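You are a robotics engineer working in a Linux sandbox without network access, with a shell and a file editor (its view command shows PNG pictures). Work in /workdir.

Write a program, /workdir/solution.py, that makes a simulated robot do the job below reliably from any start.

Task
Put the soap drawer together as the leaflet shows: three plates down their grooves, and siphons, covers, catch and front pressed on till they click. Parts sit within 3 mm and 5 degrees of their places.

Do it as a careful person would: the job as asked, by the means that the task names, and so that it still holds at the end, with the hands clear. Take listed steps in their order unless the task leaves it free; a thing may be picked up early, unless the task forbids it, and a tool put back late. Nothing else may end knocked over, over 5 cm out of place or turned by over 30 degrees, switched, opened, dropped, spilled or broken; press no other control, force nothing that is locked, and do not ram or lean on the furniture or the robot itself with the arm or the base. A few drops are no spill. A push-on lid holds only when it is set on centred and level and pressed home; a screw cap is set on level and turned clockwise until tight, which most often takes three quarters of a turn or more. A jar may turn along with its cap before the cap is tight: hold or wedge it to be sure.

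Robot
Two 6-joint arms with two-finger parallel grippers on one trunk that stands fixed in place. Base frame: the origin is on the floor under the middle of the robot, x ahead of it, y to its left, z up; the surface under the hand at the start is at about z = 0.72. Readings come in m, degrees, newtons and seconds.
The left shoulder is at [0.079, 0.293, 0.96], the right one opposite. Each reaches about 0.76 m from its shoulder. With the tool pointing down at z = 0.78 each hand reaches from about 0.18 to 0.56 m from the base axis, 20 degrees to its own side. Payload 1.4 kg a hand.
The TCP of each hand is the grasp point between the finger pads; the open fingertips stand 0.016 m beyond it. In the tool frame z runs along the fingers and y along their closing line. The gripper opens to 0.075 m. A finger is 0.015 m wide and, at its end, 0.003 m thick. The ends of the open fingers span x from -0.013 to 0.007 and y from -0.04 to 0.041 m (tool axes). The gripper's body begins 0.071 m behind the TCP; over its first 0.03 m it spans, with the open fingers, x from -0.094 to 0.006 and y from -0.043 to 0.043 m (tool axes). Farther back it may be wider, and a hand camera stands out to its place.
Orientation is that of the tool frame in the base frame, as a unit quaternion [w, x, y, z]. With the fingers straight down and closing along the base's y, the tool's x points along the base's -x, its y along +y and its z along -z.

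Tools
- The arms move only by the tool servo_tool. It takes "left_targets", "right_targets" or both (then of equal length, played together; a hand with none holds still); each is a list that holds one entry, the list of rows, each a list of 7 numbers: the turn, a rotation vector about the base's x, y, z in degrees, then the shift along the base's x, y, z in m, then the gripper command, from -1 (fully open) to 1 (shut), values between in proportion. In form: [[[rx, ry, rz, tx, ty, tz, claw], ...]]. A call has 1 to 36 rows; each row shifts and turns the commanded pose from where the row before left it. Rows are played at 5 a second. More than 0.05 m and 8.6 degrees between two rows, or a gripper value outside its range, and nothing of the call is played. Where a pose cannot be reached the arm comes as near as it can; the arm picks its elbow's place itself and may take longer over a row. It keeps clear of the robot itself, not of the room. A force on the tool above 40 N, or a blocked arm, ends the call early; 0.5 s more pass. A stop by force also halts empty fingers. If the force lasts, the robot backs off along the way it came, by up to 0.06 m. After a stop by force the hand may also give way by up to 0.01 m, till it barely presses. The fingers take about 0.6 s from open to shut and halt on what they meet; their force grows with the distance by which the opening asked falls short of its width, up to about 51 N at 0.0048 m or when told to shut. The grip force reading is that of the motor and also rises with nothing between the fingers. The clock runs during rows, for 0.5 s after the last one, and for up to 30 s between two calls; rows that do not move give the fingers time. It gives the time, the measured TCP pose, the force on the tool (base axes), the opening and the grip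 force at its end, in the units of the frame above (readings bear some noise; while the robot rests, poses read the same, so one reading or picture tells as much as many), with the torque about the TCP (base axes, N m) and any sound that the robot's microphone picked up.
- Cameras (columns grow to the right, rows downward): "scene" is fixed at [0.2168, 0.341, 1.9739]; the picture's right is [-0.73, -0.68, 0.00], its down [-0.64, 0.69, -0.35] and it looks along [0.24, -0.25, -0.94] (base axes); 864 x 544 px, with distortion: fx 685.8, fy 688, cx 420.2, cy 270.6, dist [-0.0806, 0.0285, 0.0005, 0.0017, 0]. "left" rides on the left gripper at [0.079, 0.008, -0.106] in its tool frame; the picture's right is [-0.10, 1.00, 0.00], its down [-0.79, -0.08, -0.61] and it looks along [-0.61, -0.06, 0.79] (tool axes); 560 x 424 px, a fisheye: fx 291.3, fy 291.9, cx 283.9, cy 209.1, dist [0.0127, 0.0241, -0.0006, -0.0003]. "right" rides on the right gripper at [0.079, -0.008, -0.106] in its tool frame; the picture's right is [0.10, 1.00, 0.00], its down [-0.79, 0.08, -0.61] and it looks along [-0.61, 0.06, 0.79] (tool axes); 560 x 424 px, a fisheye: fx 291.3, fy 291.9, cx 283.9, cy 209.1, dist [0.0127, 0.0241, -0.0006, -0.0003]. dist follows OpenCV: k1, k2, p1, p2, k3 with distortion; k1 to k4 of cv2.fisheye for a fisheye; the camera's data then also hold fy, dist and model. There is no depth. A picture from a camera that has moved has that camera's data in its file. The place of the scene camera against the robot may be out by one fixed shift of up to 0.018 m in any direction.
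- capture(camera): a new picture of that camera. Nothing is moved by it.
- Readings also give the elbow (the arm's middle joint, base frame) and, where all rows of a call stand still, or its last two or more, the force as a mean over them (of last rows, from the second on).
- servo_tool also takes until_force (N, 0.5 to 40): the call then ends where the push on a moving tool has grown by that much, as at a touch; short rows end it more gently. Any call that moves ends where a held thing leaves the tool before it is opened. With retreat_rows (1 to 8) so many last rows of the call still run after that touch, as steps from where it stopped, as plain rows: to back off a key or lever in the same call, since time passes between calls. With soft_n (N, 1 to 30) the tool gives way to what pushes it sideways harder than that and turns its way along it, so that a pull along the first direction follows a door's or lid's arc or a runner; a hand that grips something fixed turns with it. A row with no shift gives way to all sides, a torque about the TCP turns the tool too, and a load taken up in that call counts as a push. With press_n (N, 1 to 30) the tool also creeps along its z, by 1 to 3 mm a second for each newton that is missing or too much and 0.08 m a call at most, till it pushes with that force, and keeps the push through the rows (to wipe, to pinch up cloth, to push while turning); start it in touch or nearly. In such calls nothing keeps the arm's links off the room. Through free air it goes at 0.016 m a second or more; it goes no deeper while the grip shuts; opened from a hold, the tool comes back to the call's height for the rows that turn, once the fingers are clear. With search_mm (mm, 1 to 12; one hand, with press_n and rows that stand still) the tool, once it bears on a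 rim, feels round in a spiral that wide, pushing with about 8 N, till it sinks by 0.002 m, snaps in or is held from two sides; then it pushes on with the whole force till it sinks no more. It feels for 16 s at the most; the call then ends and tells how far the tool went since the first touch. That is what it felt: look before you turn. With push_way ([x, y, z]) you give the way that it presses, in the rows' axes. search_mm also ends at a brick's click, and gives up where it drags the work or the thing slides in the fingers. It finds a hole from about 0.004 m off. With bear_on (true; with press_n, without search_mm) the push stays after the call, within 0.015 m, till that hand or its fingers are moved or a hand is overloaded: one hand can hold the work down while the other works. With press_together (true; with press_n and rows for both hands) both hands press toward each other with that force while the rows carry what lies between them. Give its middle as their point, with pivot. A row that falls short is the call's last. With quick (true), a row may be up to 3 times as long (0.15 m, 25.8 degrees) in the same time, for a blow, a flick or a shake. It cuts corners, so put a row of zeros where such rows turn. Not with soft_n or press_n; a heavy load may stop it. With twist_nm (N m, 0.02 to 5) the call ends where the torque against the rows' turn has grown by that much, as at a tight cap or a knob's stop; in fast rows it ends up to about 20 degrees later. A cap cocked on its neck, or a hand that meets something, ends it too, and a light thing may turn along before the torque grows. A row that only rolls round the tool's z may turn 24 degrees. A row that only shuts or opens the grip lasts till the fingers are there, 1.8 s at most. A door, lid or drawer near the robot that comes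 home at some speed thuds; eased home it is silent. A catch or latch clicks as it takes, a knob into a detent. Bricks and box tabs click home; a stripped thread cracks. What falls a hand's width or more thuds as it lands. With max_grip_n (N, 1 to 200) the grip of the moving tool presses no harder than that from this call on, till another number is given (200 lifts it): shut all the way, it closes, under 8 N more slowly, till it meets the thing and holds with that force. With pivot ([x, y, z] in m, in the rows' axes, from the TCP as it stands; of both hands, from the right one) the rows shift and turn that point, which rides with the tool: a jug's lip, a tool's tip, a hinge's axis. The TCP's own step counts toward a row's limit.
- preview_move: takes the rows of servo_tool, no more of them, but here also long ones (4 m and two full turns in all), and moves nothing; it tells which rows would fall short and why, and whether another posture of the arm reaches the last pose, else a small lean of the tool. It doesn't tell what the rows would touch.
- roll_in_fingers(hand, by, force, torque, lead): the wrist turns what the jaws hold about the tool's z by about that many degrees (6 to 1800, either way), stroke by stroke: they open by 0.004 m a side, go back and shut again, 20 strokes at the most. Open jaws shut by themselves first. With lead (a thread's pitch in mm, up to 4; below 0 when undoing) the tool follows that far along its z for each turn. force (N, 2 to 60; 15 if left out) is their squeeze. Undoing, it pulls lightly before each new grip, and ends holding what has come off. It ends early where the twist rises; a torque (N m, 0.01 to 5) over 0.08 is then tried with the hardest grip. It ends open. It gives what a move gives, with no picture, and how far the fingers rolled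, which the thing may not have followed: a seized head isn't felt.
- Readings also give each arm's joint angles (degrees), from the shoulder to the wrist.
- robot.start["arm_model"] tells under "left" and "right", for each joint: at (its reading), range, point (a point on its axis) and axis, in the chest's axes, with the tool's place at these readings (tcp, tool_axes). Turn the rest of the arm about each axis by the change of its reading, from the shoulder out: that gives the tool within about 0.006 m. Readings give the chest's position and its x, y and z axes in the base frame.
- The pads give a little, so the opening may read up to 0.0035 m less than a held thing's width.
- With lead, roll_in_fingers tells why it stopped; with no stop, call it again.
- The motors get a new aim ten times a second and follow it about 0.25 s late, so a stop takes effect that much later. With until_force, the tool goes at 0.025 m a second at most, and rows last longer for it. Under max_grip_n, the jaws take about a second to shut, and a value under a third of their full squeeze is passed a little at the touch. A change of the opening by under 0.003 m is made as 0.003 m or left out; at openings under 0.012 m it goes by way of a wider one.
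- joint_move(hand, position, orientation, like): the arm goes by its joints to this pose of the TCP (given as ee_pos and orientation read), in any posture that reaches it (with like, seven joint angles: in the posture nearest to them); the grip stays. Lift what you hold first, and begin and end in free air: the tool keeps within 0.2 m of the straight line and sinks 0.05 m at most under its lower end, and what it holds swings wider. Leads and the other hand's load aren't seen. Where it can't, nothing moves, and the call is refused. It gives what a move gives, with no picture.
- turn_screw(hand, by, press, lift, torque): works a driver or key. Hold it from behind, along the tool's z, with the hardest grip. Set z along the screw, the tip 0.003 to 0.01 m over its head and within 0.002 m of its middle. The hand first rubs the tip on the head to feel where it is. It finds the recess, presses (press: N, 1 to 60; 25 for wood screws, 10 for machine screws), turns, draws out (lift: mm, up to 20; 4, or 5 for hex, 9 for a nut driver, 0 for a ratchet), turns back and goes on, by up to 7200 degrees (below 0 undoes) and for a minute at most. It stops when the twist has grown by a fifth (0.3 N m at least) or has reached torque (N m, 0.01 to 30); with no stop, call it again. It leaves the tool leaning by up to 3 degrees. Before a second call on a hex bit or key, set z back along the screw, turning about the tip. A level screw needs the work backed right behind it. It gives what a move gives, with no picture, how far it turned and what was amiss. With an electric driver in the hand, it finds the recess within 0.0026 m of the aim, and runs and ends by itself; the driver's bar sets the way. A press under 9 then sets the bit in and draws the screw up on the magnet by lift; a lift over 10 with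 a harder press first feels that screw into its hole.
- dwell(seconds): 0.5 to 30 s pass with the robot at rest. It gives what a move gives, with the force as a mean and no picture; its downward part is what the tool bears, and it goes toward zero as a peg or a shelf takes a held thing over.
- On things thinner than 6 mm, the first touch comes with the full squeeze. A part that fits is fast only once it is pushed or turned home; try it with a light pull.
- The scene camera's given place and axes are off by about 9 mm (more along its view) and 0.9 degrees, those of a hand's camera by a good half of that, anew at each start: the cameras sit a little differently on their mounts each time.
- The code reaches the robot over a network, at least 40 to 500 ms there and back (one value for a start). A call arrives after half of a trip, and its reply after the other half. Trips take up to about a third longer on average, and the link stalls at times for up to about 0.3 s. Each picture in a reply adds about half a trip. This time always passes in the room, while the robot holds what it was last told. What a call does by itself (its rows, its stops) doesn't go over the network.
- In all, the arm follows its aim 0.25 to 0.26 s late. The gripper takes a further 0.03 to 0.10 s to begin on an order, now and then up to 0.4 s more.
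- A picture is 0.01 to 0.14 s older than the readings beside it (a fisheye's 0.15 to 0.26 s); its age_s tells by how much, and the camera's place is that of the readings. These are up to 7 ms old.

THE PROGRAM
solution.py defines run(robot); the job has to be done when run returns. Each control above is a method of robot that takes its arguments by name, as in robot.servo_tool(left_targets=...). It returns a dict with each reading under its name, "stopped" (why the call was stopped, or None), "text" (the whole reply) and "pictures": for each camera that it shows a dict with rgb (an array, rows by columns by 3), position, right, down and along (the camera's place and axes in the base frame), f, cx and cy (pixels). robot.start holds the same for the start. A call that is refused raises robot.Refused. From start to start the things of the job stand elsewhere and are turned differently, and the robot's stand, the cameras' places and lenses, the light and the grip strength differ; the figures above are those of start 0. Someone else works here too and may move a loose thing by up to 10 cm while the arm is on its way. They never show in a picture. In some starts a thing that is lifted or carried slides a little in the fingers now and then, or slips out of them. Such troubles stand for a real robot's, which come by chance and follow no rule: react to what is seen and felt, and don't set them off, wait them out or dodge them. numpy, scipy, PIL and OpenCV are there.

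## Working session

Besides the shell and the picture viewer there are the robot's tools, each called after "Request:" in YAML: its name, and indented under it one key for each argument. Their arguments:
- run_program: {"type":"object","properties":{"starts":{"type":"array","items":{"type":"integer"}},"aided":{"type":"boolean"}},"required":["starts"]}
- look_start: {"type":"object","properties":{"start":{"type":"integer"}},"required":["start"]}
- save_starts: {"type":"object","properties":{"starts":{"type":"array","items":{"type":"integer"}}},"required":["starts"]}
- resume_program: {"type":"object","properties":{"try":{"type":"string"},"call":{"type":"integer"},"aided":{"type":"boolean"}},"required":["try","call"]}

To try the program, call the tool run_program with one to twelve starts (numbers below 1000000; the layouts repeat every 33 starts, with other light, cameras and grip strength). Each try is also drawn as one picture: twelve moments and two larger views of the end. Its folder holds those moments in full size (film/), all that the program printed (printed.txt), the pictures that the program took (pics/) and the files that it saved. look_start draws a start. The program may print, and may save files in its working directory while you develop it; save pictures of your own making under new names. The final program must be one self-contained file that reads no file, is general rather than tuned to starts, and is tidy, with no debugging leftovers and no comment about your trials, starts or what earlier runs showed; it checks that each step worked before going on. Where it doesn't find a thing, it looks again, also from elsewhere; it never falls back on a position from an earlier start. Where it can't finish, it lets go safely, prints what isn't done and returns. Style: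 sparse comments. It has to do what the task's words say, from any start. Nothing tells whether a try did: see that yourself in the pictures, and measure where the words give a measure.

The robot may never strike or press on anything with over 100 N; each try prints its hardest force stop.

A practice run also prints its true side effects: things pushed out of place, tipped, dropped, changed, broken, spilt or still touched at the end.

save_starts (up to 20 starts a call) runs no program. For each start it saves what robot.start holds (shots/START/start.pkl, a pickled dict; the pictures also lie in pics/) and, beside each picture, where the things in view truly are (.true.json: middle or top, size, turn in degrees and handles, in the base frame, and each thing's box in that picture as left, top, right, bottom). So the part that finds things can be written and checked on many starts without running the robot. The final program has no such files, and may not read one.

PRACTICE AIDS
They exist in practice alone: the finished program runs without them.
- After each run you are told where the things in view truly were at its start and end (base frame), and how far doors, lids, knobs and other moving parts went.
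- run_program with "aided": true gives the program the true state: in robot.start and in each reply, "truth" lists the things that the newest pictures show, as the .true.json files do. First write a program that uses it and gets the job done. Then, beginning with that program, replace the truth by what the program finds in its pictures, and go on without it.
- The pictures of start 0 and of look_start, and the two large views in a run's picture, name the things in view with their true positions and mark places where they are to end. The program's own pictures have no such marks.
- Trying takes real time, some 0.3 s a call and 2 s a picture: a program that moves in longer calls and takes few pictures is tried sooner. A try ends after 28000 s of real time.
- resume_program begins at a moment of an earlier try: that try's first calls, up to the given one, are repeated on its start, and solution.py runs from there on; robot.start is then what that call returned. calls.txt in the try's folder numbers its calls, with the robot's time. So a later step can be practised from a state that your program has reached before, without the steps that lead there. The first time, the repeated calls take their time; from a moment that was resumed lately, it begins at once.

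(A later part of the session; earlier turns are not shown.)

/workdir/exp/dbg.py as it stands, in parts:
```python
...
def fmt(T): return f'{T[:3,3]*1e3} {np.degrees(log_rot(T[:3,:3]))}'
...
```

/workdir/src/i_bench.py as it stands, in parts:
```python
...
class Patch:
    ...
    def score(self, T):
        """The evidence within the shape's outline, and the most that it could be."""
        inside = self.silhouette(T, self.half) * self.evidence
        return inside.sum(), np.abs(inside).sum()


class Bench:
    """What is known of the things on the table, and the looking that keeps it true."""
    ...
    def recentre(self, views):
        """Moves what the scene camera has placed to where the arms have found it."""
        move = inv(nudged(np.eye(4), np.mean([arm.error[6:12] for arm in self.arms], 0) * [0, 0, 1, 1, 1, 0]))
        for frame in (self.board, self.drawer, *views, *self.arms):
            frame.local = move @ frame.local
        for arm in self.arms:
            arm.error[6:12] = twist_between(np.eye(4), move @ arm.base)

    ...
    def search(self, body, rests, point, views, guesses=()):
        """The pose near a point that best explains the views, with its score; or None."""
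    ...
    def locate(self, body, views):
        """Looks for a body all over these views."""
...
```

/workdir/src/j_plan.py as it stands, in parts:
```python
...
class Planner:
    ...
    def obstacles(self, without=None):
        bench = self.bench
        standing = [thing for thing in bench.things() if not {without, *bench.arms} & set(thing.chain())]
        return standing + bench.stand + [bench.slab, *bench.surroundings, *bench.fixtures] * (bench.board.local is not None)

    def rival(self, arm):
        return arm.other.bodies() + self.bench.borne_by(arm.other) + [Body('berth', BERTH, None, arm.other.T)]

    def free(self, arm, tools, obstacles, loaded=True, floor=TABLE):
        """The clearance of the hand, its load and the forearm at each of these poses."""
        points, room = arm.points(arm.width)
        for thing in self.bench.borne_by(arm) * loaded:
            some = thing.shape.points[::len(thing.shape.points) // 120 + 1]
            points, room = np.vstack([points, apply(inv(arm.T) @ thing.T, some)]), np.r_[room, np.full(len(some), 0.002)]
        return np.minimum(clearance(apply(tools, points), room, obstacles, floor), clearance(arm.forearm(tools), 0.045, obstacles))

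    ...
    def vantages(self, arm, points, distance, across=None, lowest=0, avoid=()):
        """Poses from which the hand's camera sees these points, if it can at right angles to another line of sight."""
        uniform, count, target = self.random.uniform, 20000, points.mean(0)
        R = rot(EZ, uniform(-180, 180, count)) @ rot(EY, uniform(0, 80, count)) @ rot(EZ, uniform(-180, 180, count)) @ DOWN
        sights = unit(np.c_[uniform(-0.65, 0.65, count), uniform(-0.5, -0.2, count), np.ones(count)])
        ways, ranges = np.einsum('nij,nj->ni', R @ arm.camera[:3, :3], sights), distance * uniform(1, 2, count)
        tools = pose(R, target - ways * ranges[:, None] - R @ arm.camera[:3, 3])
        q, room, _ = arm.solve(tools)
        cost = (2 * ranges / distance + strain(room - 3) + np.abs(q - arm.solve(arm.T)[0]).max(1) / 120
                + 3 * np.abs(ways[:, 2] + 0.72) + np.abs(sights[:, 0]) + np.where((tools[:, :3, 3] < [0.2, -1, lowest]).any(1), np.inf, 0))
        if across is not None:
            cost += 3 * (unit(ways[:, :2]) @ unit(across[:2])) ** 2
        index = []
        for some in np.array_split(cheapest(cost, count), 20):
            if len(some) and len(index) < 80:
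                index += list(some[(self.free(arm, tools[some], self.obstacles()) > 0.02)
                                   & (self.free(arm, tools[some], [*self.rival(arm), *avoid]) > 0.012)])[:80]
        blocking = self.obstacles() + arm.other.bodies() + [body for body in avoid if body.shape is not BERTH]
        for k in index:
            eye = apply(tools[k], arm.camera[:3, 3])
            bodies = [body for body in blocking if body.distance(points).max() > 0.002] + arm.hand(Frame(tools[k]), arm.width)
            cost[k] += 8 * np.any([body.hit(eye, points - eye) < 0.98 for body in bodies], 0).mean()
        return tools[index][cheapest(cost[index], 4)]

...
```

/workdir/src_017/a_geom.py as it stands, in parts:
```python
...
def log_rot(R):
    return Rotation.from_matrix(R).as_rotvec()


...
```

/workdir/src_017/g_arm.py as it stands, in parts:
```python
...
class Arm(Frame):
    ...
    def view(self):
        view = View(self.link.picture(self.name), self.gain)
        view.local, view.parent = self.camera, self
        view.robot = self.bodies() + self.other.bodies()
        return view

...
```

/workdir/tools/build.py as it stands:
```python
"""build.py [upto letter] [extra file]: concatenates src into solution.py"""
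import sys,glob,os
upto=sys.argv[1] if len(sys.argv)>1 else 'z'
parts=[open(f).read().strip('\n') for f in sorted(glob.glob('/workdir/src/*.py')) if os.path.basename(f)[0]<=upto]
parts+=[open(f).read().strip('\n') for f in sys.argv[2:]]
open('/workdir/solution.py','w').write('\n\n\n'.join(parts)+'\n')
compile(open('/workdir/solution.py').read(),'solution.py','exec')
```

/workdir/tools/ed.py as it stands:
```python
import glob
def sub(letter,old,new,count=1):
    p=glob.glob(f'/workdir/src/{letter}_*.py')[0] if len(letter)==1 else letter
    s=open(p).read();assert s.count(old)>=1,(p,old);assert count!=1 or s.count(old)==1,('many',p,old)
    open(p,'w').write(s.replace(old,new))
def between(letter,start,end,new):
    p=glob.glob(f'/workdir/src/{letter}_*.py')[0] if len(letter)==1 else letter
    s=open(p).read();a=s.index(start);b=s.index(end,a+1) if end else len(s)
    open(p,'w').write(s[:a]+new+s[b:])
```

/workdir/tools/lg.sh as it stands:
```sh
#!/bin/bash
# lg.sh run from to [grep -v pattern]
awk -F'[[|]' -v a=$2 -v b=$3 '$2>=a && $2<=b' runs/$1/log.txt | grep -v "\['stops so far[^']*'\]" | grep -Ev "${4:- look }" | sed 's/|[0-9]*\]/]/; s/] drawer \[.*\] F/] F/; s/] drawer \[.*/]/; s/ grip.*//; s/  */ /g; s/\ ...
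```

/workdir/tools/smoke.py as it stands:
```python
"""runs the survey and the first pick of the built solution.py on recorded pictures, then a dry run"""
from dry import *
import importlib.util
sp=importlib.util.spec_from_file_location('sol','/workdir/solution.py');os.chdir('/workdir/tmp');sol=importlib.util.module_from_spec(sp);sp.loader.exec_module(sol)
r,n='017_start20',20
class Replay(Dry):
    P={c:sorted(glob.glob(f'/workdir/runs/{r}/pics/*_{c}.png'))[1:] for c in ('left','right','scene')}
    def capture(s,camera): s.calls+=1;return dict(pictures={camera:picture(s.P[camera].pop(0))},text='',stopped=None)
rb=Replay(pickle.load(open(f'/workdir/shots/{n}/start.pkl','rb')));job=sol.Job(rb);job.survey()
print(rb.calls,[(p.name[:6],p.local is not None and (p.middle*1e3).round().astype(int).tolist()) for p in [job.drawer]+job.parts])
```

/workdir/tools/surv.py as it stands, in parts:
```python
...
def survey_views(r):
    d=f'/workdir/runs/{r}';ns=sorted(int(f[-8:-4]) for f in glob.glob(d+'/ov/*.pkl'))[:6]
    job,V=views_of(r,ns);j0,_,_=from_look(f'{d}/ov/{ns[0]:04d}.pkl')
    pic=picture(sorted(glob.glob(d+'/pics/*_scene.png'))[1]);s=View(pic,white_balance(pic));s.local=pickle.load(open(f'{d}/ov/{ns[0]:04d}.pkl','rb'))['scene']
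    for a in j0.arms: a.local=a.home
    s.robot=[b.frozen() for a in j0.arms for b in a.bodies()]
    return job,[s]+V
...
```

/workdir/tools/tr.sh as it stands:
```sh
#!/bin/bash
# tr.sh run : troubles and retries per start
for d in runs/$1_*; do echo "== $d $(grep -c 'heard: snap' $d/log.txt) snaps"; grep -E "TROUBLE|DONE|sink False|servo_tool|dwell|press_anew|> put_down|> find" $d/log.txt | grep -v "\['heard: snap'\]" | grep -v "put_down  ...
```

Request:
run_program:
  starts: [62,63,64,65,67,68,69,75,77,88]

```text
start 62: the program ran to its end; ended at 990 s after 673 calls; force stops 0; side effects: none; picture: runs/019_start62/film.png
truly, at the start (base frame, m): blue liquid gate middle [0.507, -0.05, 0.76], turned -90.0 degrees; grey divider middle [0.507, -0.162, 0.76], turned -90.0 degrees; orange lint comb middle [0.565, -0.105, 0.76], turned -90.0 degrees; blue siphon cap middle [0.661, 0.3, 0.74], turned -4.0 degrees; pink well cover middle [0.477, 0.235, 0.74], turned -90.0 degrees; blue siphon cap middle [0.556, 0.353, 0.74], turned -97.0 degrees; yellow well cover middle [0.477, 0.323, 0.74], turned -90.0 degrees; red stop catch middle [0.453, 0.397, 0.735], turned 120.0 degrees; teal drawer front middle [0.444, -0.105, 0.762], turned -90.0 degrees; yellow t-shirt middle [0.566, -0.382, 0.752], its own corners (two of the hem, then the upper outer ends) [[0.57, -0.461, 0.721], [0.562, -0.389, 0.721], [0.664, -0.333, 0.721], [0.489, -0.437, 0.721]], the middle of its top edge [0.589, -0.298, 0.725], 20% lying open
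truly, at the end (base frame, m): blue liquid gate middle [0.497, 0.126, 0.763], turned -89.0 degrees; grey divider middle [0.549, 0.126, 0.763], turned -89.0 degrees; orange lint comb middle [0.602, 0.126, 0.763], turned -89.0 degrees; blue siphon cap middle [0.599, 0.062, 0.763], turned -40.0 degrees; pink well cover middle [0.486, 0.061, 0.783], turned -90.0 degrees; blue siphon cap middle [0.506, 0.061, 0.763], turned 8.0 degrees; yellow well cover middle [0.579, 0.062, 0.783], turned -89.0 degrees; red stop catch middle [0.637, 0.126, 0.78], turned -90.0 degrees; teal drawer front middle [0.422, 0.097, 0.762], turned -90.0 degrees; yellow t-shirt middle [0.566, -0.382, 0.752], its own corners (two of the hem, then the upper outer ends) [[0.57, -0.461, 0.721], [0.562, -0.389, 0.721], [0.664, -0.333, 0.721], [0.489, -0.437, 0.721]], the middle of its top edge [0.589, -0.298, 0.725], 20% lying open
The soap drawer is put together.

start 63: the program ran to its end; ended at 1050 s after 697 calls; force stops 0; side effects: none; picture: runs/019_start63/film.png
truly, at the start (base frame, m): blue liquid gate middle [0.507, -0.1, 0.76], turned -90.0 degrees; grey divider middle [0.507, -0.212, 0.76], turned -90.0 degrees; orange lint comb middle [0.565, -0.155, 0.76], turned -90.0 degrees; blue siphon cap middle [0.646, 0.211, 0.74], turned -42.0 degrees; pink well cover middle [0.477, 0.185, 0.74], turned -90.0 degrees; blue siphon cap middle [0.501, 0.42, 0.734], turned 106.0 degrees; yellow well cover middle [0.477, 0.273, 0.74], turned -90.0 degrees; red stop catch middle [0.463, 0.331, 0.735], turned -121.0 degrees; teal drawer front middle [0.444, -0.155, 0.762], turned -90.0 degrees; yellow t-shirt middle [0.566, -0.432, 0.752], its own corners (two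 of the hem, then the upper outer ends) [[0.57, -0.511, 0.721], [0.562, -0.439, 0.721], [0.664, -0.383, 0.721], [0.489, -0.487, 0.721]], the middle of its top edge [0.588, -0.348, 0.725], 20% lying open
truly, at the end (base frame, m): blue liquid gate middle [0.5, 0.079, 0.763], turned -90.0 degrees; grey divider middle [0.552, 0.079, 0.763], turned -90.0 degrees; orange lint comb middle [0.605, 0.08, 0.763], turned -90.0 degrees; blue siphon cap middle [0.601, 0.015, 0.763], turned -40.0 degrees; pink well cover middle [0.488, 0.014, 0.783], turned -90.0 degrees; blue siphon cap middle [0.508, 0.014, 0.763], turned -179.0 degrees; yellow well cover middle [0.581, 0.015, 0.783], turned -90.0 degrees; red stop catch middle [0.64, 0.079, 0.78], turned -90.0 degrees; teal drawer front middle [0.424, 0.051, 0.762], turned -89.0 degrees; yellow t-shirt middle [0.566, -0.432, 0.752], its own corners (two of the hem, then the upper outer ends) [[0.57, -0.511, 0.721], [0.562, -0.439, 0.721], [0.664, -0.383, 0.721], [0.489, -0.487, 0.721]], the middle of its top edge [0.588, -0.348, 0.725], 20% lying open
The soap drawer is put together.

start 64: the program ran to its end; ended at 1032 s after 651 calls; force stops 0; side effects: none; picture: runs/019_start64/film.png
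truly, at the start (base frame, m): blue liquid gate middle [0.507, -0.2, 0.76], turned -90.0 degrees; grey divider middle [0.507, -0.312, 0.76], turned -90.0 degrees; orange lint comb middle [0.565, -0.255, 0.76], turned -90.0 degrees; blue siphon cap middle [0.642, -0.183, 0.74], turned -79.0 degrees; pink well cover middle [0.477, 0.085, 0.74], turned -90.0 degrees; blue siphon cap middle [0.448, 0.308, 0.733], turned 19.0 degrees; yellow well cover middle [0.477, 0.173, 0.74], turned -90.0 degrees; red stop catch middle [0.47, 0.242, 0.743], turned -90.0 degrees; teal drawer front middle [0.443, -0.257, 0.739], turned 73.0 degrees; white soap drawer middle [0.541, -0.05, 0.753], turned -90.0 degrees; green work board middle [0.58, -0.05, 0.731], turned -90.0 degrees; yellow t-shirt middle [0.566, -0.532, 0.752], its own corners (two of the hem, then the upper outer ends) [[0.57, -0.611, 0.721], [0.562, -0.539, 0.721], [0.664, -0.483, 0.721], [0.489, -0.587, 0.721]], the middle of its top edge [0.589, -0.448, 0.725], 20% lying open
truly, at the end (base frame, m): blue liquid gate middle [0.501, -0.024, 0.763], turned -90.0 degrees; grey divider middle [0.553, -0.024, 0.763], turned -90.0 degrees; orange lint comb middle [0.605, -0.024, 0.763], turned -90.0 degrees; blue siphon cap middle [0.601, -0.088, 0.763], turned -165.0 degrees; pink well cover middle [0.488, -0.088, 0.783], turned -90.0 degrees; blue siphon cap middle [0.508, -0.088, 0.763], turned -15.0 degrees; yellow well cover middle [0.581, -0.088, 0.783], turned -90.0 degrees; red stop catch middle [0.64, -0.024, 0.78], turned -90.0 degrees; teal drawer front middle [0.424, -0.051, 0.762], turned -90.0 degrees; yellow t-shirt middle [0.566, -0.532, 0.752], its own corners (two of the hem, then the upper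 outer ends) [[0.57, -0.611, 0.721], [0.562, -0.539, 0.721], [0.664, -0.483, 0.721], [0.489, -0.587, 0.721]], the middle of its top edge [0.589, -0.448, 0.725], 20% lying open
The soap drawer is put together.

start 65: the program ran to its end; ended at 1068 s after 726 calls; force stops 0; side effects: none; picture: runs/019_start65/film.png
truly, at the start (base frame, m): blue liquid gate middle [0.507, -0.05, 0.76], turned -90.0 degrees; grey divider middle [0.507, -0.162, 0.76], turned -90.0 degrees; orange lint comb middle [0.565, -0.105, 0.76], turned -90.0 degrees; blue siphon cap middle [0.654, 0.218, 0.74], turned -20.0 degrees; pink well cover middle [0.477, 0.235, 0.74], turned -90.0 degrees; blue siphon cap middle [0.422, 0.444, 0.734], turned 143.0 degrees; yellow well cover middle [0.477, 0.323, 0.74], turned -90.0 degrees; red stop catch middle [0.47, 0.392, 0.743], turned -90.0 degrees; teal drawer front middle [0.444, -0.105, 0.762], turned -90.0 degrees; white soap drawer middle [0.542, 0.1, 0.753], turned -90.0 degrees; green work board middle [0.58, 0.1, 0.731], turned -90.0 degrees; yellow t-shirt middle [0.566, -0.382, 0.752], its own corners (two of the hem, then the upper outer ends) [[0.57, -0.461, 0.721], [0.562, -0.389, 0.721], [0.664, -0.333, 0.721], [0.489, -0.437, 0.721]], the middle of its top edge [0.588, -0.298, 0.725], 20% lying open
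truly, at the end (base frame, m): blue liquid gate middle [0.5, 0.126, 0.763], turned -90.0 degrees; grey divider middle [0.552, 0.126, 0.763], turned -90.0 degrees; orange lint comb middle [0.604, 0.127, 0.763], turned -90.0 degrees; blue siphon cap middle [0.601, 0.062, 0.763], turned -7.0 degrees; pink well cover middle [0.488, 0.062, 0.783], turned -90.0 degrees; blue siphon cap middle [0.508, 0.062, 0.763], turned -60.0 degrees; yellow well cover middle [0.581, 0.062, 0.783], turned -90.0 degrees; red stop catch middle [0.64, 0.126, 0.78], turned -89.0 degrees; teal drawer front middle [0.424, 0.099, 0.762], turned -90.0 degrees; yellow t-shirt middle [0.566, -0.382, 0.752], its own corners (two of the hem, then the upper outer ends) [[0.57, -0.461, 0.721], [0.562, -0.389, 0.721], [0.664, -0.333, 0.721], [0.489, -0.437, 0.721]], the middle of its top edge [0.588, -0.298, 0.725], 20% lying open
The soap drawer is put together.

start 67: the program ran to its end; ended at 958 s after 649 calls; force stops 0; side effects: none; picture: runs/019_start67/film.png
truly, at the start (base frame, m): blue liquid gate middle [0.507, -0.2, 0.76], turned -90.0 degrees; grey divider middle [0.507, -0.312, 0.76], turned -90.0 degrees; orange lint comb middle [0.565, -0.255, 0.76], turned -90.0 degrees; blue siphon cap middle [0.64, 0.092, 0.74], turned -45.0 degrees; pink well cover middle [0.477, 0.085, 0.74], turned -90.0 degrees; blue siphon cap middle [0.552, 0.328, 0.732], turned -116.0 degrees; yellow well cover middle [0.477, 0.173, 0.74], turned -90.0 degrees; red stop catch middle [0.46, 0.252, 0.735], turned 148.0 degrees; teal drawer front middle [0.444, -0.255, 0.762], turned -90.0 degrees; white soap drawer middle [0.541, -0.05, 0.753], turned -90.0 degrees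; green work board middle [0.58, -0.05, 0.731], turned -90.0 degrees
truly, at the end (base frame, m): blue liquid gate middle [0.501, -0.024, 0.763], turned -90.0 degrees; grey divider middle [0.552, -0.025, 0.763], turned -90.0 degrees; orange lint comb middle [0.605, -0.024, 0.763], turned -90.0 degrees; blue siphon cap middle [0.601, -0.089, 0.763], turned -40.0 degrees; pink well cover middle [0.488, -0.089, 0.783], turned -90.0 degrees; blue siphon cap middle [0.508, -0.089, 0.763], turned 37.0 degrees; yellow well cover middle [0.581, -0.089, 0.783], turned -90.0 degrees; red stop catch middle [0.64, -0.025, 0.78], turned -90.0 degrees; teal drawer front middle [0.424, -0.052, 0.762], turned -90.0 degrees; yellow t-shirt middle [0.566, -0.532, 0.752], its own corners (two of the hem, then the upper outer ends) [[0.57, -0.611, 0.721], [0.562, -0.539, 0.721], [0.664, -0.483, 0.721], [0.489, -0.587, 0.721]], the middle of its top edge [0.588, -0.448, 0.725], 20% lying open
The soap drawer is put together.

start 68: the program ran to its end; ended at 867 s after 603 calls; force stops 0; side effects: none; picture: runs/019_start68/film.png
truly, at the start (base frame, m): blue liquid gate middle [0.507, -0.1, 0.76], turned -90.0 degrees; grey divider middle [0.507, -0.212, 0.76], turned -90.0 degrees; orange lint comb middle [0.565, -0.155, 0.76], turned -90.0 degrees; blue siphon cap middle [0.669, 0.208, 0.74], turned -16.0 degrees; pink well cover middle [0.477, 0.185, 0.74], turned -90.0 degrees; blue siphon cap middle [0.365, 0.324, 0.734], turned 154.0 degrees; yellow well cover middle [0.477, 0.273, 0.74], turned -90.0 degrees; red stop catch middle [0.47, 0.342, 0.743], turned -90.0 degrees; teal drawer front middle [0.444, -0.155, 0.762], turned -90.0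 degrees; yellow t-shirt middle [0.566, -0.432, 0.752], its own corners (two of the hem, then the upper outer ends) [[0.57, -0.511, 0.721], [0.562, -0.439, 0.721], [0.664, -0.383, 0.721], [0.489, -0.487, 0.721]], the middle of its top edge [0.588, -0.348, 0.725], 20% lying open
truly, at the end (base frame, m): blue liquid gate middle [0.501, 0.077, 0.763], turned -90.0 degrees; grey divider middle [0.553, 0.076, 0.763], turned -90.0 degrees; orange lint comb middle [0.605, 0.075, 0.763], turned -90.0 degrees; blue siphon cap middle [0.601, 0.011, 0.763], turned -56.0 degrees; pink well cover middle [0.488, 0.012, 0.783], turned -91.0 degrees; blue siphon cap middle [0.508, 0.012, 0.763], turned -32.0 degrees; yellow well cover middle [0.581, 0.011, 0.783], turned -90.0 degrees; red stop catch middle [0.641, 0.075, 0.78], turned -90.0 degrees; teal drawer front middle [0.425, 0.05, 0.762], turned -90.0 degrees; yellow t-shirt middle [0.566, -0.432, 0.752], its own corners (two of the hem, then the upper outer ends) [[0.57, -0.511, 0.721], [0.562, -0.439, 0.721], [0.664, -0.383, 0.721], [0.489, -0.487, 0.721]], the middle of its top edge [0.588, -0.348, 0.725], 20% lying open
The soap drawer is put together.

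start 69: the program ran to its end; ended at 929 s after 646 calls; force stops 0; side effects: none; picture: runs/019_start69/film.png
truly, at the start (base frame, m): blue liquid gate middle [0.507, -0.1, 0.76], turned -90.0 degrees; grey divider middle [0.507, -0.212, 0.76], turned -90.0 degrees; orange lint comb middle [0.565, -0.155, 0.76], turned -90.0 degrees; blue siphon cap middle [0.57, 0.19, 0.756], turned -90.0 degrees; pink well cover middle [0.477, 0.185, 0.74], turned -90.0 degrees; blue siphon cap middle [0.393, 0.23, 0.734], turned -127.0 degrees; yellow well cover middle [0.477, 0.273, 0.74], turned -90.0 degrees; red stop catch middle [0.47, 0.342, 0.743], turned -90.0 degrees; teal drawer front middle [0.444, -0.155, 0.762], turned -90.0 degrees; yellow t-shirt middle [0.566, -0.432, 0.752], its own corners (two of the hem, then the upper outer ends) [[0.57, -0.511, 0.721], [0.562, -0.439, 0.721], [0.664, -0.383, 0.721], [0.489, -0.487, 0.721]], the middle of its top edge [0.588, -0.348, 0.725], 20% lying open
truly, at the end (base frame, m): blue liquid gate middle [0.5, 0.078, 0.763], turned -90.0 degrees; grey divider middle [0.552, 0.078, 0.763], turned -90.0 degrees; orange lint comb middle [0.604, 0.079, 0.763], turned -90.0 degrees; blue siphon cap middle [0.508, 0.014, 0.763], turned 104.0 degrees; pink well cover middle [0.488, 0.014, 0.783], turned -90.0 degrees; blue siphon cap middle [0.601, 0.014, 0.763], turned -34.0 degrees; yellow well cover middle [0.581, 0.014, 0.783], turned -89.0 degrees; red stop catch middle [0.64, 0.078, 0.78], turned -88.0 degrees; teal drawer front middle [0.424, 0.05, 0.762], turned -90.0 degrees; yellow t-shirt middle [0.566, -0.432, 0.752], its own corners (two of the hem, then the upper outer ends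) [[0.57, -0.511, 0.721], [0.562, -0.439, 0.721], [0.664, -0.383, 0.721], [0.489, -0.487, 0.721]], the middle of its top edge [0.588, -0.348, 0.725], 20% lying open
The soap drawer is put together.

start 75: the program ran to its end; ended at 1093 s after 717 calls; force stops 0; side effects: none; picture: runs/019_start75/film.png
truly, at the start (base frame, m): blue liquid gate middle [0.557, -0.2, 0.76], turned -90.0 degrees; grey divider middle [0.557, -0.312, 0.76], turned -90.0 degrees; orange lint comb middle [0.615, -0.255, 0.76], turned -90.0 degrees; blue siphon cap middle [0.69, -0.186, 0.74], turned 150.0 degrees; pink well cover middle [0.527, 0.085, 0.74], turned -90.0 degrees; blue siphon cap middle [0.446, 0.251, 0.732], turned 150.0 degrees; yellow well cover middle [0.527, 0.173, 0.74], turned -90.0 degrees; red stop catch middle [0.517, 0.26, 0.735], turned 101.0 degrees; teal drawer front middle [0.494, -0.255, 0.762], turned -90.0 degrees; white soap drawer middle [0.591, -0.05, 0.753], turned -90.0 degrees; green work board middle [0.63, -0.05, 0.731], turned -90.0 degrees
truly, at the end (base frame, m): blue liquid gate middle [0.55, -0.023, 0.763], turned -90.0 degrees; grey divider middle [0.602, -0.024, 0.763], turned -90.0 degrees; orange lint comb middle [0.654, -0.023, 0.763], turned -90.0 degrees; blue siphon cap middle [0.651, -0.088, 0.763], turned -3.0 degrees; pink well cover middle [0.538, -0.088, 0.783], turned -91.0 degrees; blue siphon cap middle [0.558, -0.088, 0.763], turned 42.0 degrees; yellow well cover middle [0.631, -0.088, 0.783], turned -90.0 degrees; red stop catch middle [0.69, -0.024, 0.78], turned -89.0 degrees; teal drawer front middle [0.474, -0.051, 0.762], turned -90.0 degrees; yellow t-shirt middle [0.616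, -0.532, 0.752], its own corners (two of the hem, then the upper outer ends) [[0.62, -0.611, 0.721], [0.612, -0.539, 0.721], [0.714, -0.483, 0.721], [0.539, -0.587, 0.721]], the middle of its top edge [0.638, -0.448, 0.725], 20% lying open
The soap drawer is put together.

start 77: the program ran to its end; ended at 1195 s after 773 calls; force stops 0; side effects: none; picture: runs/019_start77/film.png
truly, at the start (base frame, m): blue liquid gate middle [0.507, -0.05, 0.76], turned -90.0 degrees; grey divider middle [0.507, -0.162, 0.76], turned -90.0 degrees; orange lint comb middle [0.565, -0.105, 0.76], turned -90.0 degrees; blue siphon cap middle [0.619, -0.052, 0.74], turned 170.0 degrees; pink well cover middle [0.477, 0.235, 0.74], turned -90.0 degrees; blue siphon cap middle [0.518, 0.461, 0.734], turned 175.0 degrees; yellow well cover middle [0.477, 0.323, 0.74], turned -90.0 degrees; red stop catch middle [0.485, 0.409, 0.735], turned 76.0 degrees; teal drawer front middle [0.463, -0.076, 0.739], turned 91.0 degrees; white soap drawer middle [0.542, 0.1, 0.753], turned -90.0 degrees; green work board middle [0.58, 0.1, 0.731], turned -90.0 degrees
truly, at the end (base frame, m): blue liquid gate middle [0.5, 0.125, 0.763], turned -90.0 degrees; grey divider middle [0.551, 0.124, 0.763], turned -90.0 degrees; orange lint comb middle [0.604, 0.124, 0.763], turned -90.0 degrees; blue siphon cap middle [0.6, 0.06, 0.763], turned -151.0 degrees; pink well cover middle [0.487, 0.06, 0.783], turned -90.0 degrees; blue siphon cap middle [0.507, 0.06, 0.763], turned -36.0 degrees; yellow well cover middle [0.58, 0.06, 0.783], turned -90.0 degrees; red stop catch middle [0.64, 0.124, 0.78], turned -90.0 degrees; teal drawer front middle [0.424, 0.098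, 0.762], turned -90.0 degrees; yellow t-shirt middle [0.566, -0.382, 0.752], its own corners (two of the hem, then the upper outer ends) [[0.57, -0.461, 0.721], [0.562, -0.389, 0.721], [0.664, -0.333, 0.721], [0.489, -0.437, 0.721]], the middle of its top edge [0.588, -0.298, 0.725], 20% lying open
The soap drawer is put together.

start 88: the program ran to its end; ended at 1050 s after 732 calls; force stops 0; side effects: none; picture: runs/019_start88/film.png
truly, at the start (base frame, m): blue liquid gate middle [0.507, -0.1, 0.76], turned -90.0 degrees; grey divider middle [0.507, -0.212, 0.76], turned -90.0 degrees; orange lint comb middle [0.565, -0.155, 0.76], turned -90.0 degrees; blue siphon cap middle [0.624, 0.264, 0.74], turned -166.0 degrees; pink well cover middle [0.477, 0.185, 0.74], turned -90.0 degrees; blue siphon cap middle [0.506, 0.37, 0.739], turned 136.0 degrees; yellow well cover middle [0.477, 0.273, 0.74], turned -90.0 degrees; red stop catch middle [0.458, 0.358, 0.735], turned 75.0 degrees; teal drawer front middle [0.444, -0.155, 0.762], turned -90.0 degrees; yellow t-shirt middle [0.566, -0.432, 0.752], its own corners (two of the hem, then the upper outer ends) [[0.57, -0.511, 0.721], [0.562, -0.439, 0.721], [0.664, -0.383, 0.721], [0.489, -0.487, 0.721]], the middle of its top edge [0.588, -0.348, 0.725], 20% lying open
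truly, at the end (base frame, m): blue liquid gate middle [0.5, 0.077, 0.763], turned -90.0 degrees; grey divider middle [0.552, 0.077, 0.763], turned -90.0 degrees; orange lint comb middle [0.604, 0.077, 0.763], turned -90.0 degrees; blue siphon cap middle [0.601, 0.012, 0.763], turned -168.0 degrees; pink well cover middle [0.488, 0.012, 0.783], turned -90.0 degrees; blue siphon cap middle [0.508, 0.012, 0.763], turned -7.0 degrees; yellow well cover middle [0.581, 0.012, 0.783], turned -90.0 degrees; red stop catch middle [0.64, 0.076, 0.78], turned -90.0 degrees; teal drawer front middle [0.424, 0.049, 0.762], turned -90.0 degrees; yellow t-shirt middle [0.566, -0.432, 0.752], its own corners (two of the hem, then the upper outer ends) [[0.57, -0.511, 0.721], [0.562, -0.439, 0.721], [0.664, -0.383, 0.721], [0.489, -0.487, 0.721]], the middle of its top edge [0.588, -0.348, 0.725], 20% lying open
The soap drawer is put together.
```

```bash
cd /workdir; cp -r src src_019; tools/tr.sh 019 | grep -v "press_anew"; grep -h "heard" runs/019_*/log.txt | sed 's/.*heard/heard/' | sort | uniq -c; grep -h -A1 "heard: snap" runs/01[579]_*/log.txt | grep push | sed -E 's/.*push \[.* (-[0-9]+)\.\].*/\1/' | sort -n | uniq -c | tr '\n' ';'
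```

```text
== runs/019_start62 6 snaps
[128] > find
  [256] sink False x1 
== runs/019_start63 6 snaps
[413] > find
== runs/019_start64 6 snaps
== runs/019_start65 6 snaps
[64] > find
  [275] sink False x1 
[324] servo_tool ['left hand out of reach, approached as far as the arm can: row 5 (row 5: the arm would meet the other arm; short by 0.006 m and 0.0 
[328] servo_tool ['left hand out of reach, approached as far as the arm can: row 1 (row 1: the arm would meet the other arm; short by 0.004 m and 0.0 
[332] servo_tool ['left hand out of reach, approached as far as the arm can: row 1 (row 1: the arm would meet the other arm; short by 0.003 m and 0.0 
[336] servo_tool ['left hand out of reach, approached as far as the arm can: row 1 (row 1: the arm would meet the other arm; short by 0.003 m and 0.0 
[341] servo_tool ['left hand out of reach, approached as far as the arm can: row 2 (row 2: the arm would meet the other arm; short by 0.003 m and 1.0 
[342] TROUBLE the back siphon does not click
[398] > find
== runs/019_start67 6 snaps
== runs/019_start68 6 snaps
== runs/019_start69 6 snaps
[121] > find
[168] > find
[218] > find
== runs/019_start75 6 snaps
== runs/019_start77 6 snaps
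[517] > find
== runs/019_start88 6 snaps
[60] servo_tool ['stopped in row 8 (right hand): the held thing left the tool; the commanded pose is now the measured one']
[60] TROUBLE the right arm was stopped on its way
[61] > find
     60 heard: snap']
      8 -20;     50 -15;     88 -10;     33 -5;
```

```bash
cd /workdir && W=215 tools/lg.sh 019_start65 312 375 'contest|look' | cut -c1-150; for s in 62:128 63:413 65:64 65:398 69:121 69:168 69:218 77:517; do n=${s#*:}; echo "== $s"; W=300 tools/lg.sh 019_start${s%:*} $((n-45)) $((n+6)) 'contest' | grep -E "\['[a-z ]*(siphon|cover|catch|front|gate|divider|comb)'.*s$|locate" | awk '/locate/{print;next} !s{print;s=1}' | sed 's/moved.*boar/boar/'; done; W=150 tools/lg.sh 019_start88 50 90 'contest|look'
```

```text
[312] set_opening left 23.8 -> 23.8
[316] offset [-0. -0.1 1.6] [-0. -0.1 -0.]
[316] > press_anew back siphon
[316] > rest right
[318] set_opening left 33.0 -> 32.8
[319] set_opening right 75.0 -> 75.0
[324] servo_tool ['left hand out of reach, approached as far as the arm can: row 5 (row 5: the arm would meet the other arm; short by 0.006 m and 0.0 
[328] servo_tool ['left hand out of reach, approached as far as the arm can: row 1 (row 1: the arm would meet the other arm; short by 0.004 m and 0.0 
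[332] servo_tool ['left hand out of reach, approached as far as the arm can: row 1 (row 1: the arm would meet the other arm; short by 0.003 m and 0.0 
[336] servo_tool ['left hand out of reach, approached as far as the arm can: row 1 (row 1: the arm would meet the other arm; short by 0.003 m and 0.0 
[340] set_opening left 0.0 -> 16.3
[340] > press left back siphon
[341] servo_tool ['left hand out of reach, approached as far as the arm can: row 2 (row 2: the arm would meet the other arm; short by 0.003 m and 1.0 
[341] push [-0. -0. -5.] F[-1.6 0.5 2.2] 
[342] TROUBLE the back siphon does not click
[342] > recover
[343] plan left w16 at[4.9 -0. 65.9] z[0.23, -0.12, -0.97] xz-0.26 room59
[343] > insert back siphon
[343] > rest right
[345] set_opening right 75.0 -> 75.0
[349] offset [0.6 0.3 51.7] [-0.1 -0. -0.] F[0.2 0.1 0.2]
[353] offset [0.7 0.3 33.5] [-0.2 -0.3 -0.] F[0.8 -0.3 0.8]
[357] offset [0.6 0.3 32.6] [-0.3 -0.4 -0.] F[-2.3 1.2 -0.6]
[361] offset [0.3 0. 24.8] [-0.2 0.4 0.] F[-0.1 -0.2 0.1]
[365] offset [-0.2 -0.4 15.6] [-0. -0. -0.] F[0.2 -0.3 0.4]
[369] offset [-0.3 -0.3 13.2] [-0. 0.1 0.] F[-1. 0.1 1.3]
[369] sink True
[370] set_opening left 24.0 -> 24.0
[374] offset [-0. -0.2 1.4] [-0.2 -0.1 -0.]
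[374] > press_anew back siphon
[374] > rest right
== 62:128
[86] look right boar:0.68/93 comb:0.97/398 divi:0.76/119 gate:0.86/119 ['yellow cover', 'red catch'] 0.2s
[131] locate front siphon [540. 328.3 736.5] [-61.1 64.7 70.4]
== 63:413
[375] look right boar:0.89/66 draw:0.95/273 comb:0.67/174 divi:0.40/86 gate:0.93/117 siph:0.82/82 siph:0.84/97 cove:0.18/67 cove:0.87/165 fron:0.94/49 ['yellow cover'] 0.7s
[416] locate yellow cover [498.8 247.2 728.] [-0.2 0.1 -3.3]
== 65:64
[39] locate orange lint comb [558. -105.3 728.1] [0.1 0. -0.2]
[39] locate grey divider [500.7 -162. 727.9] [0.1 -1.3 -0.1]
[39] locate blue liquid gate [501.2 -50.1 728.1] [-0.1 -1.7 -0.1]
[39] locate back siphon [673. 207.5 738.9] [-106.9 19.4 124.2]
[39] locate front siphon [444.6 449. 725.3] [117.3 9.6 -126.9]
[39] locate yellow cover [471.1 322.1 727.8] [-0.6 -0.6 -0.3]
[39] locate pink cover [464.4 233.8 754.4] [-174.2 0.5 -38.5]
[39] locate red catch [464.5 391.5 725.7] [0. 0.4 0.1]
[39] locate teal front [439.5 -104.4 729.6] [0.5 0.1 -0.1]
[43] look right boar:0.84/74 draw:0.88/345 comb:0.82/96 gate:0.80/134 siph:0.91/44 cove:0.00/100 fron:0.93/40 ['pink cover'] 0.3s
[66] locate pink cover [466.8 234. 752.6] [0.3 -160. 0.]
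== 65:398
[381] look left boar:0.86/86 draw:0.92/341 comb:0.84/263 divi:0.66/85 gate:0.75/110 siph:0.85/108 cove:0.16/109 fron:0.64/166 ['pink cover'] 0.7s
[401] locate pink cover [466.8 234. 752.6] [0.3 -160. 0.]
== 69:121
[88] look right boar:0.60/77 draw:0.95/258 comb:0.87/399 siph:0.86/136 siph:0.90/129 cove:0.14/271 cove:0.79/295 catc:0.79/107 ['yellow cover'] 2.6s
[124] locate yellow cover [467.9 277.4 752.6] [-177.2 -0.5 -31.4]
== 69:168
[124] locate yellow cover [467.9 277.4 752.6] [-177.2 -0.5 -31.4]
[143] look right boar:0.48/87 draw:0.96/338 divi:0.81/133 siph:0.85/71 siph:0.92/139 cove:0.05/264 cove:0.72/315 catc:0.92/85 ['yellow cover'] 0.6s
[171] locate yellow cover [467.9 277.4 752.6] [-177.2 -0.5 -31.4]
== 69:218
[193] look right boar:0.56/95 draw:0.88/547 comb:0.68/38 gate:0.81/133 siph:0.92/143 cove:0.03/233 cove:0.76/312 catc:0.96/24 fron:0.85/60 ['yellow cover'] 0.6s
[221] locate yellow cover [467.9 277.4 752.6] [-177.2 -0.5 -31.4]
== 77:517
[474] look left boar:0.99/71 draw:0.76/45 cove:0.74/303 cove:0.00/121 catc:0.98/56 ['pink cover'] 0.4s
[520] locate pink cover [452. 143.1 728.] [0. 0. -11.6]
[56] set_opening right 0.0 -> 57.7
[59] > put_down drawer
[60] servo_tool ['stopped in row 8 (right hand): the held thing left the tool; the commanded pose is now the measured one']
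[60] TROUBLE the right arm was stopped on its way
[60] > recover
[61] > find
[61] > rest left
[61] > rest right
[63] locate drawer [487.3 32.4 727.9] [0.2 -0.1 6.]
[63] > move_drawer
[63] removal right w58 at[-9.9 -37. 43.6] z[0.38, 0.04, -0.92] xz-0.39 room47 | right w58 at[-9.9 -37. 43.6] z[0.0, 0.38, -0.92] xz-0.38 room60[318.4 
[63] > pick drawer
[64] set_opening right 74.0 -> 73.8
[74] set_opening right 0.0 -> 57.7
[77] > put_down drawer
[84] set_opening right 65.7 -> 65.8
[87] > inspect orange lint comb
[87] plan right w28 at[-3.1 0. 64.4] z[0.39, -0.01, -0.92] xz-0.39 room39 | right w28 at[-3.1 0. 64.4] z[0.01, 0.38, -0.92] xz-0.38 room58
[87] > pick orange lint comb
[88] set_opening right 43.6 -> 43.7
```

```bash
cd /workdir/tools && export OMP_NUM_THREADS=1 && grep "locate yellow" ../runs/019_start69/log.txt | head -1; cat > t2.py <<'EOF'
from surv import *
G=Bench.search.__globals__;_m=G['match']
def m(groups,*a):
    r=_m(groups,*a);f=sys._getframe(1).f_locals
    if 'trial' in f:
        t=f['trial'];print('  ',np.degrees(log_rot(f['T'][:3,:3])).round(),'->',fmt(t.T),f'{r.share:.2f}/{r.due}',np.sum([q.score(t.T) for q in f['patches']],0).round())
    return r
G['match']=m
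for r,k in (('019_start65',6),('019_start69',5)):
    job,V=survey_views(r);B=job.bench
    for vs in (V,V[:1]): print(r,len(vs));B.locate(B.parts[k],vs)
EOF
python3 t2.py | sed 's/  */ /g'
```

```text
[39|99] locate yellow cover [466.7 277.5 753.9] [175.4   0.5  40.1]
019_start65 7
 [0. 0. 0.] -> [487.1 240.1 729.4] [-1.2 0.1 -0.1] 0.74/1111 [1756. 1954.]
 [ 0. 0. 180.] -> [487. 240.2 729.4] [ -0.1 2. 179.8] 0.67/1107 [1647. 1973.]
 [177. -0. 31.] -> [487.1 240.5 744. ] [178.7 -0.3 0.1] 0.61/1281 [1766. 1969.]
 [-177. 0. 31.] -> [487.1 240.5 744. ] [178.8 -0.3 -0.1] 0.61/1283 [1765. 1969.]
 [ 0. 160. 0.] -> [487.1 240.5 744. ] [ 0.3 180. -2. ] 0.61/1281 [1669. 1982.]
 [ -0. -160. -0.] -> [487.1 240.5 744. ] [ -0.3 -179.9 1.9] 0.61/1283 [1668. 1981.]
 [-132. -0. -0.] -> [486.3 238.3 746.9] [-169.1 -1.1 -2. ] 0.43/1278 [1676. 2017.]
 [132. 0. 0.] -> [486. 249. 751.9] [142.1 -1.1 1.2] 0.39/992 [1185. 1650.]
019_start65 1
 [0. 0. 0.] -> [487.6 239.7 728. ] [-0. -0. -0.2] 0.79/234 [458. 485.]
 [177. -0. 31.] -> [482.3 239.6 752.5] [177.2 -0.8 31.5] 0.83/295 [455. 500.]
 [-177. 0. 31.] -> [483.7 239.6 752.2] [177.3 0.3 -31.2] 0.89/253 [391. 449.]
 [ 0. 0. 180.] -> [487.4 239.7 728. ] [ -0.1 0. 179.8] 0.71/234 [425. 485.]
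 [ 0. 160. 0.] -> [482.4 239.6 752.1] [ 0.7 159.9 -0.1] 0.83/295 [423. 497.]
 [ -0. -160. -0.] -> [483.6 239.6 752.6] [ 0.3 -160. 0. ] 0.89/253 [396. 450.]
 [-132. -0. -0.] -> [484.5 228.3 754.5] [-132.1 0. -0.2] 0.43/180 [314. 403.]
 [132. 0. 0.] -> [484.4 251.2 754.5] [132.1 -0.4 -0.1] 0.46/182 [284. 382.]
019_start69 7
 [0. 0. 0.] -> [489.3 273.8 728.7] [-0. 0.2 0.3] 0.79/1127 [1764. 1842.]
 [ 0. 0. 180.] -> [489.3 273.8 728.5] [ -0.1 0.7 -179.6] 0.68/1076 [1693. 1847.]
 [177. -0. 31.] -> [489.4 273.8 743.1] [-179.9 -0.4 0. ] 0.62/1161 [1757. 1861.]
 [ 0. 160. 0.] -> [489.4 273.8 743.1] [ 0.4 -180. -0.1] 0.62/1161 [1690. 1863.]
 [-177. 0. 31.] -> [489.4 273.8 743.1] [-179.9 -0.4 0.2] 0.62/1161 [1758. 1862.]
 [ -0. -160. -0.] -> [489.4 273.8 743.1] [ 0.4 -179.8 -0.1] 0.62/1161 [1691. 1863.]
 [-132. -0. -0.] -> [489.4 273.7 743.1] [-179.6 -0.4 0.1] 0.61/1169 [1759. 1864.]
 [ 0. 164. 73.] -> [489.4 273.3 743.1] [ 0.6 -180. -2.3] 0.58/1174 [1687. 1867.]
019_start69 1
 [177. -0. 31.] -> [483.9 273.4 752.6] [-177.2 -0.5 -31.4] 1.00/251 [568. 571.]
 [ 0. 160. 0.] -> [484. 273.4 752.1] [ -0.4 159.9 0.1] 1.00/251 [560. 567.]
 [0. 0. 0.] -> [489.3 273.5 728. ] [ 0. -0. 0.3] 0.85/235 [549. 549.]
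 [ 0. 0. 180.] -> [489.2 273.5 728.1] [ 0.1 0. -179.7] 0.75/235 [539. 548.]
 [-177. 0. 31.] -> [484.9 273.4 752.2] [177.2 0.5 -31.2] 0.90/253 [483. 497.]
 [ -0. -160. -0.] -> [484.8 273.4 752.6] [ 0.4 -160. 0.1] 0.90/253 [502. 503.]
 [132. 0. 0.] -> [486.7 285.1 754.5] [132. 0.1 0.2] 0.44/183 [402. 435.]
 [-132. -0. -0.] -> [486.6 261.8 754.5] [-132.1 -0.9 0.3] 0.44/183 [392. 433.]
```

```bash
cd /workdir/tools && export OMP_NUM_THREADS=1 && PYTHONPATH=. python3 - <<'EOF'
from ed import *
sub('i','''        for frame in (self.board, self.drawer, *views, *self.arms):''','''        for frame in (self.board, self.drawer, *self.arms, *views, *(body for view in views for body in view.robot)):''')
sub('j','''                index += list(some[(self.free(arm, tools[some], self.obstacles()) > 0.02)
                                   & (self.free(arm, tools[some], [*self.rival(arm), *avoid]) > 0.012)])[:80]
''','''                apart = self.free(arm, tools[some], [*self.rival(arm), *avoid])
                cost[some] += 60 * np.maximum(0, 0.035 - apart)
                index += list(some[(apart > 0.012) & (self.free(arm, tools[some], self.obstacles()) > 0.02)])[:80]
''')
EOF
cd ..; for s in 62:256 65:275; do n=${s#*:}; W=150 tools/lg.sh 019_start${s%:*} $((n-14)) $((n+22)) 'contest|look'|grep -v push; echo; done; W=150 tools/lg.sh 017_start21 260 295 'contest|look'; echo; W=150 tools/lg.sh 017_start25 112 140 'contest|look'
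```

```text
[244] offset [-2.8 0.5 51.5] [0.4 0.7 -0.] F[-0.8 -0.7 0.2]
[248] offset [-0.8 0.4 32.5] [0.1 0.3 -0.] F[-1.7 0.2 1.8]
[252] offset [-0.3 0.3 33.] [0.3 0.2 -0.] F[-0.9 -0.5 -0.2]
[256] offset [0.6 0.3 27.9] [-0.1 -0.9 -0.] F[-2. 1.5 2.9]
[256] sink False
[260] offset [0.2 0.5 37.1] [0.3 -0.4 0.] F[2.2 0.1 -1.6]
[264] offset [0. 0.2 37.] [0.1 -0. 0.] F[2.9 -0.9 -2.2]
[268] offset [0.2 0.5 24.4] [0.4 -0.1 0.] F[-2.5 1.1 1.2]
[272] offset [0.5 -0.3 15.4] [-0. -0.1 -0.] F[-0.3 0.8 0.9]
[276] offset [0.6 0.2 13.4] [0. -0.3 0.] F[-1.7 0. 0.7]
[276] sink True
[277] set_opening left 23.6 -> 23.8

[263] offset [0.4 -0.8 34.5] [-0.5 -0. -0.] F[-1.3 0.6 1.1]
[267] offset [0.6 -1.2 33.7] [-0.3 -0.1 -0.] F[2.6 0.4 -1.3]
[271] offset [0.6 -0.6 33.8] [-0.2 -0.1 -0.] F[-0.6 -0.4 -1.]
[275] offset [0.5 0.5 28.6] [-0. -1. -0.] F[-2.4 0.1 3.4]
[275] sink False
[279] offset [1.5 1.5 39.] [0.4 -0.5 0.] F[1.7 0.1 -2.2]
[283] offset [0.8 1.1 37.9] [0. -0.1 0.] F[-2.8 1. 0.8]
[287] offset [1. 0.3 36.3] [-0.1 -0.2 -0.] F[-1.4 1. 1.4]
[291] offset [1.1 -0.2 35.7] [-0.2 -0.3 -0.] F[-0.9 -0.5 1.]
[295] offset [0.8 -0.7 35.] [-0.3 -0.4 -0.] F[-0.2 0.2 1.7]

[261] offset [1.7 0.5 35.4] [-0.1 -0.1 -0.] F[-0.2 0.5 1.3]
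[265] offset [-1.1 1.6 33.1] [-0. 0.2 0.] F[2.1 2.4 -0.8]
[269] offset [0.2 -0.1 34.6] [-0.3 -0.1 -0.] F[-1.8 -1.7 -1.4]
[273] offset [0.4 -0.6 28.1] [-0.3 -0.2 -0.] F[-1.2 -0.8 4.6]
[273] sink False
[277] offset [0.9 -0.9 36.5] [-0.2 -0.1 -0.] F[-0.5 -0.1 -1.4]
[281] offset [0.6 -0.7 36.4] [-0.1 -0. -0.] F[1.7 2. -0.1]
[285] offset [0.1 -0.4 26.6] [-0.3 -0.2 -0.] F[-1. -0.9 1.8]
[289] offset [0.3 -0.7 14.6] [-0.2 -0.1 -0.] F[0. -0.6 1.]
[293] offset [-0. -0.5 12.4] [0.2 0.1 -0.] F[-3.5 -2.9 0.8]
[293] sink True
[294] set_opening right 23.8 -> 23.8

[112] offset [-0.2 1.8 46.8] [0.2 0.3 -0.3] F[1.9 2.1 -0.5]
[116] offset [1. 1.1 49.4] [-0. 0.1 0.2] F[-0.8 -0.7 0.3]
[120] offset [1. 1. 49.4] [0. 0.2 0.2] F[-2.3 -1.4 -0.7]
[125] offset [3.8 -4.2 44.9] [-0.6 -1.6 0.1] F[-2.1 -3.3 8.4]
[125] sink False
[129] offset [-1.5 -1.7 52.1] [-0. -0. -0.] F[-0.1 0. -1.5]
[133] offset [-0.2 -0.8 52.2] [-0.1 -0.1 0.1] F[-1. 0. -0.5]
[137] offset [-0.4 -0.7 51.1] [-0.1 -0. 0.1] F[0.3 0.9 0.3]
```

```bash
cd /workdir && python3 tools/build.py z && wc -l solution.py && cd tools && OMP_NUM_THREADS=1 python3 smoke.py && OMP_NUM_THREADS=1 python3 dry.py 31 9
```

```text
1838 solution.py
39 [('drawer', [545, 55, 753]), ('orange', [572, -150, 760]), ('grey d', [514, -208, 760]), ('blue l', [513, -96, 760]), ('back s', [572, 195, 757]), ('front ', [464, 404, 734]), ('yellow', [479, 277, 741]), ('pink c', [479, 189, 742]), ('red ca', [470, 345, 745]), ('teal f', [451, -152, 762])]
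31 dra:r58/23 com:r28/23 r28/23 div:r28/8 r28/8 gat:r28/8 r28/8 sip:r17/38 l17/56 l17/15 sip:l17/20 l17/68 cov:l5/8 l5/8 cov:l5/8 l5/8 cat:l15/0 l15/0 fro:r68/17 l10/61 l10/8 dra:r58/23 | 1803 rows 202 calls 181 pics 21s
9 dra:r58/23 com:r28/30 r28/30 div:r28/8 r28/8 gat:r28/23 r28/23 sip:r17/41 l17/85 r17/79 r17/30 sip:l17/29 l17/53 cov:l5/8 l5/8 cov:l5/30 l5/30 cat:l19/45 r19/66 r19/8 fro:r10/8 r10/8 dra:r58/23 | 1976 rows 218 calls 188 pics 23s
```

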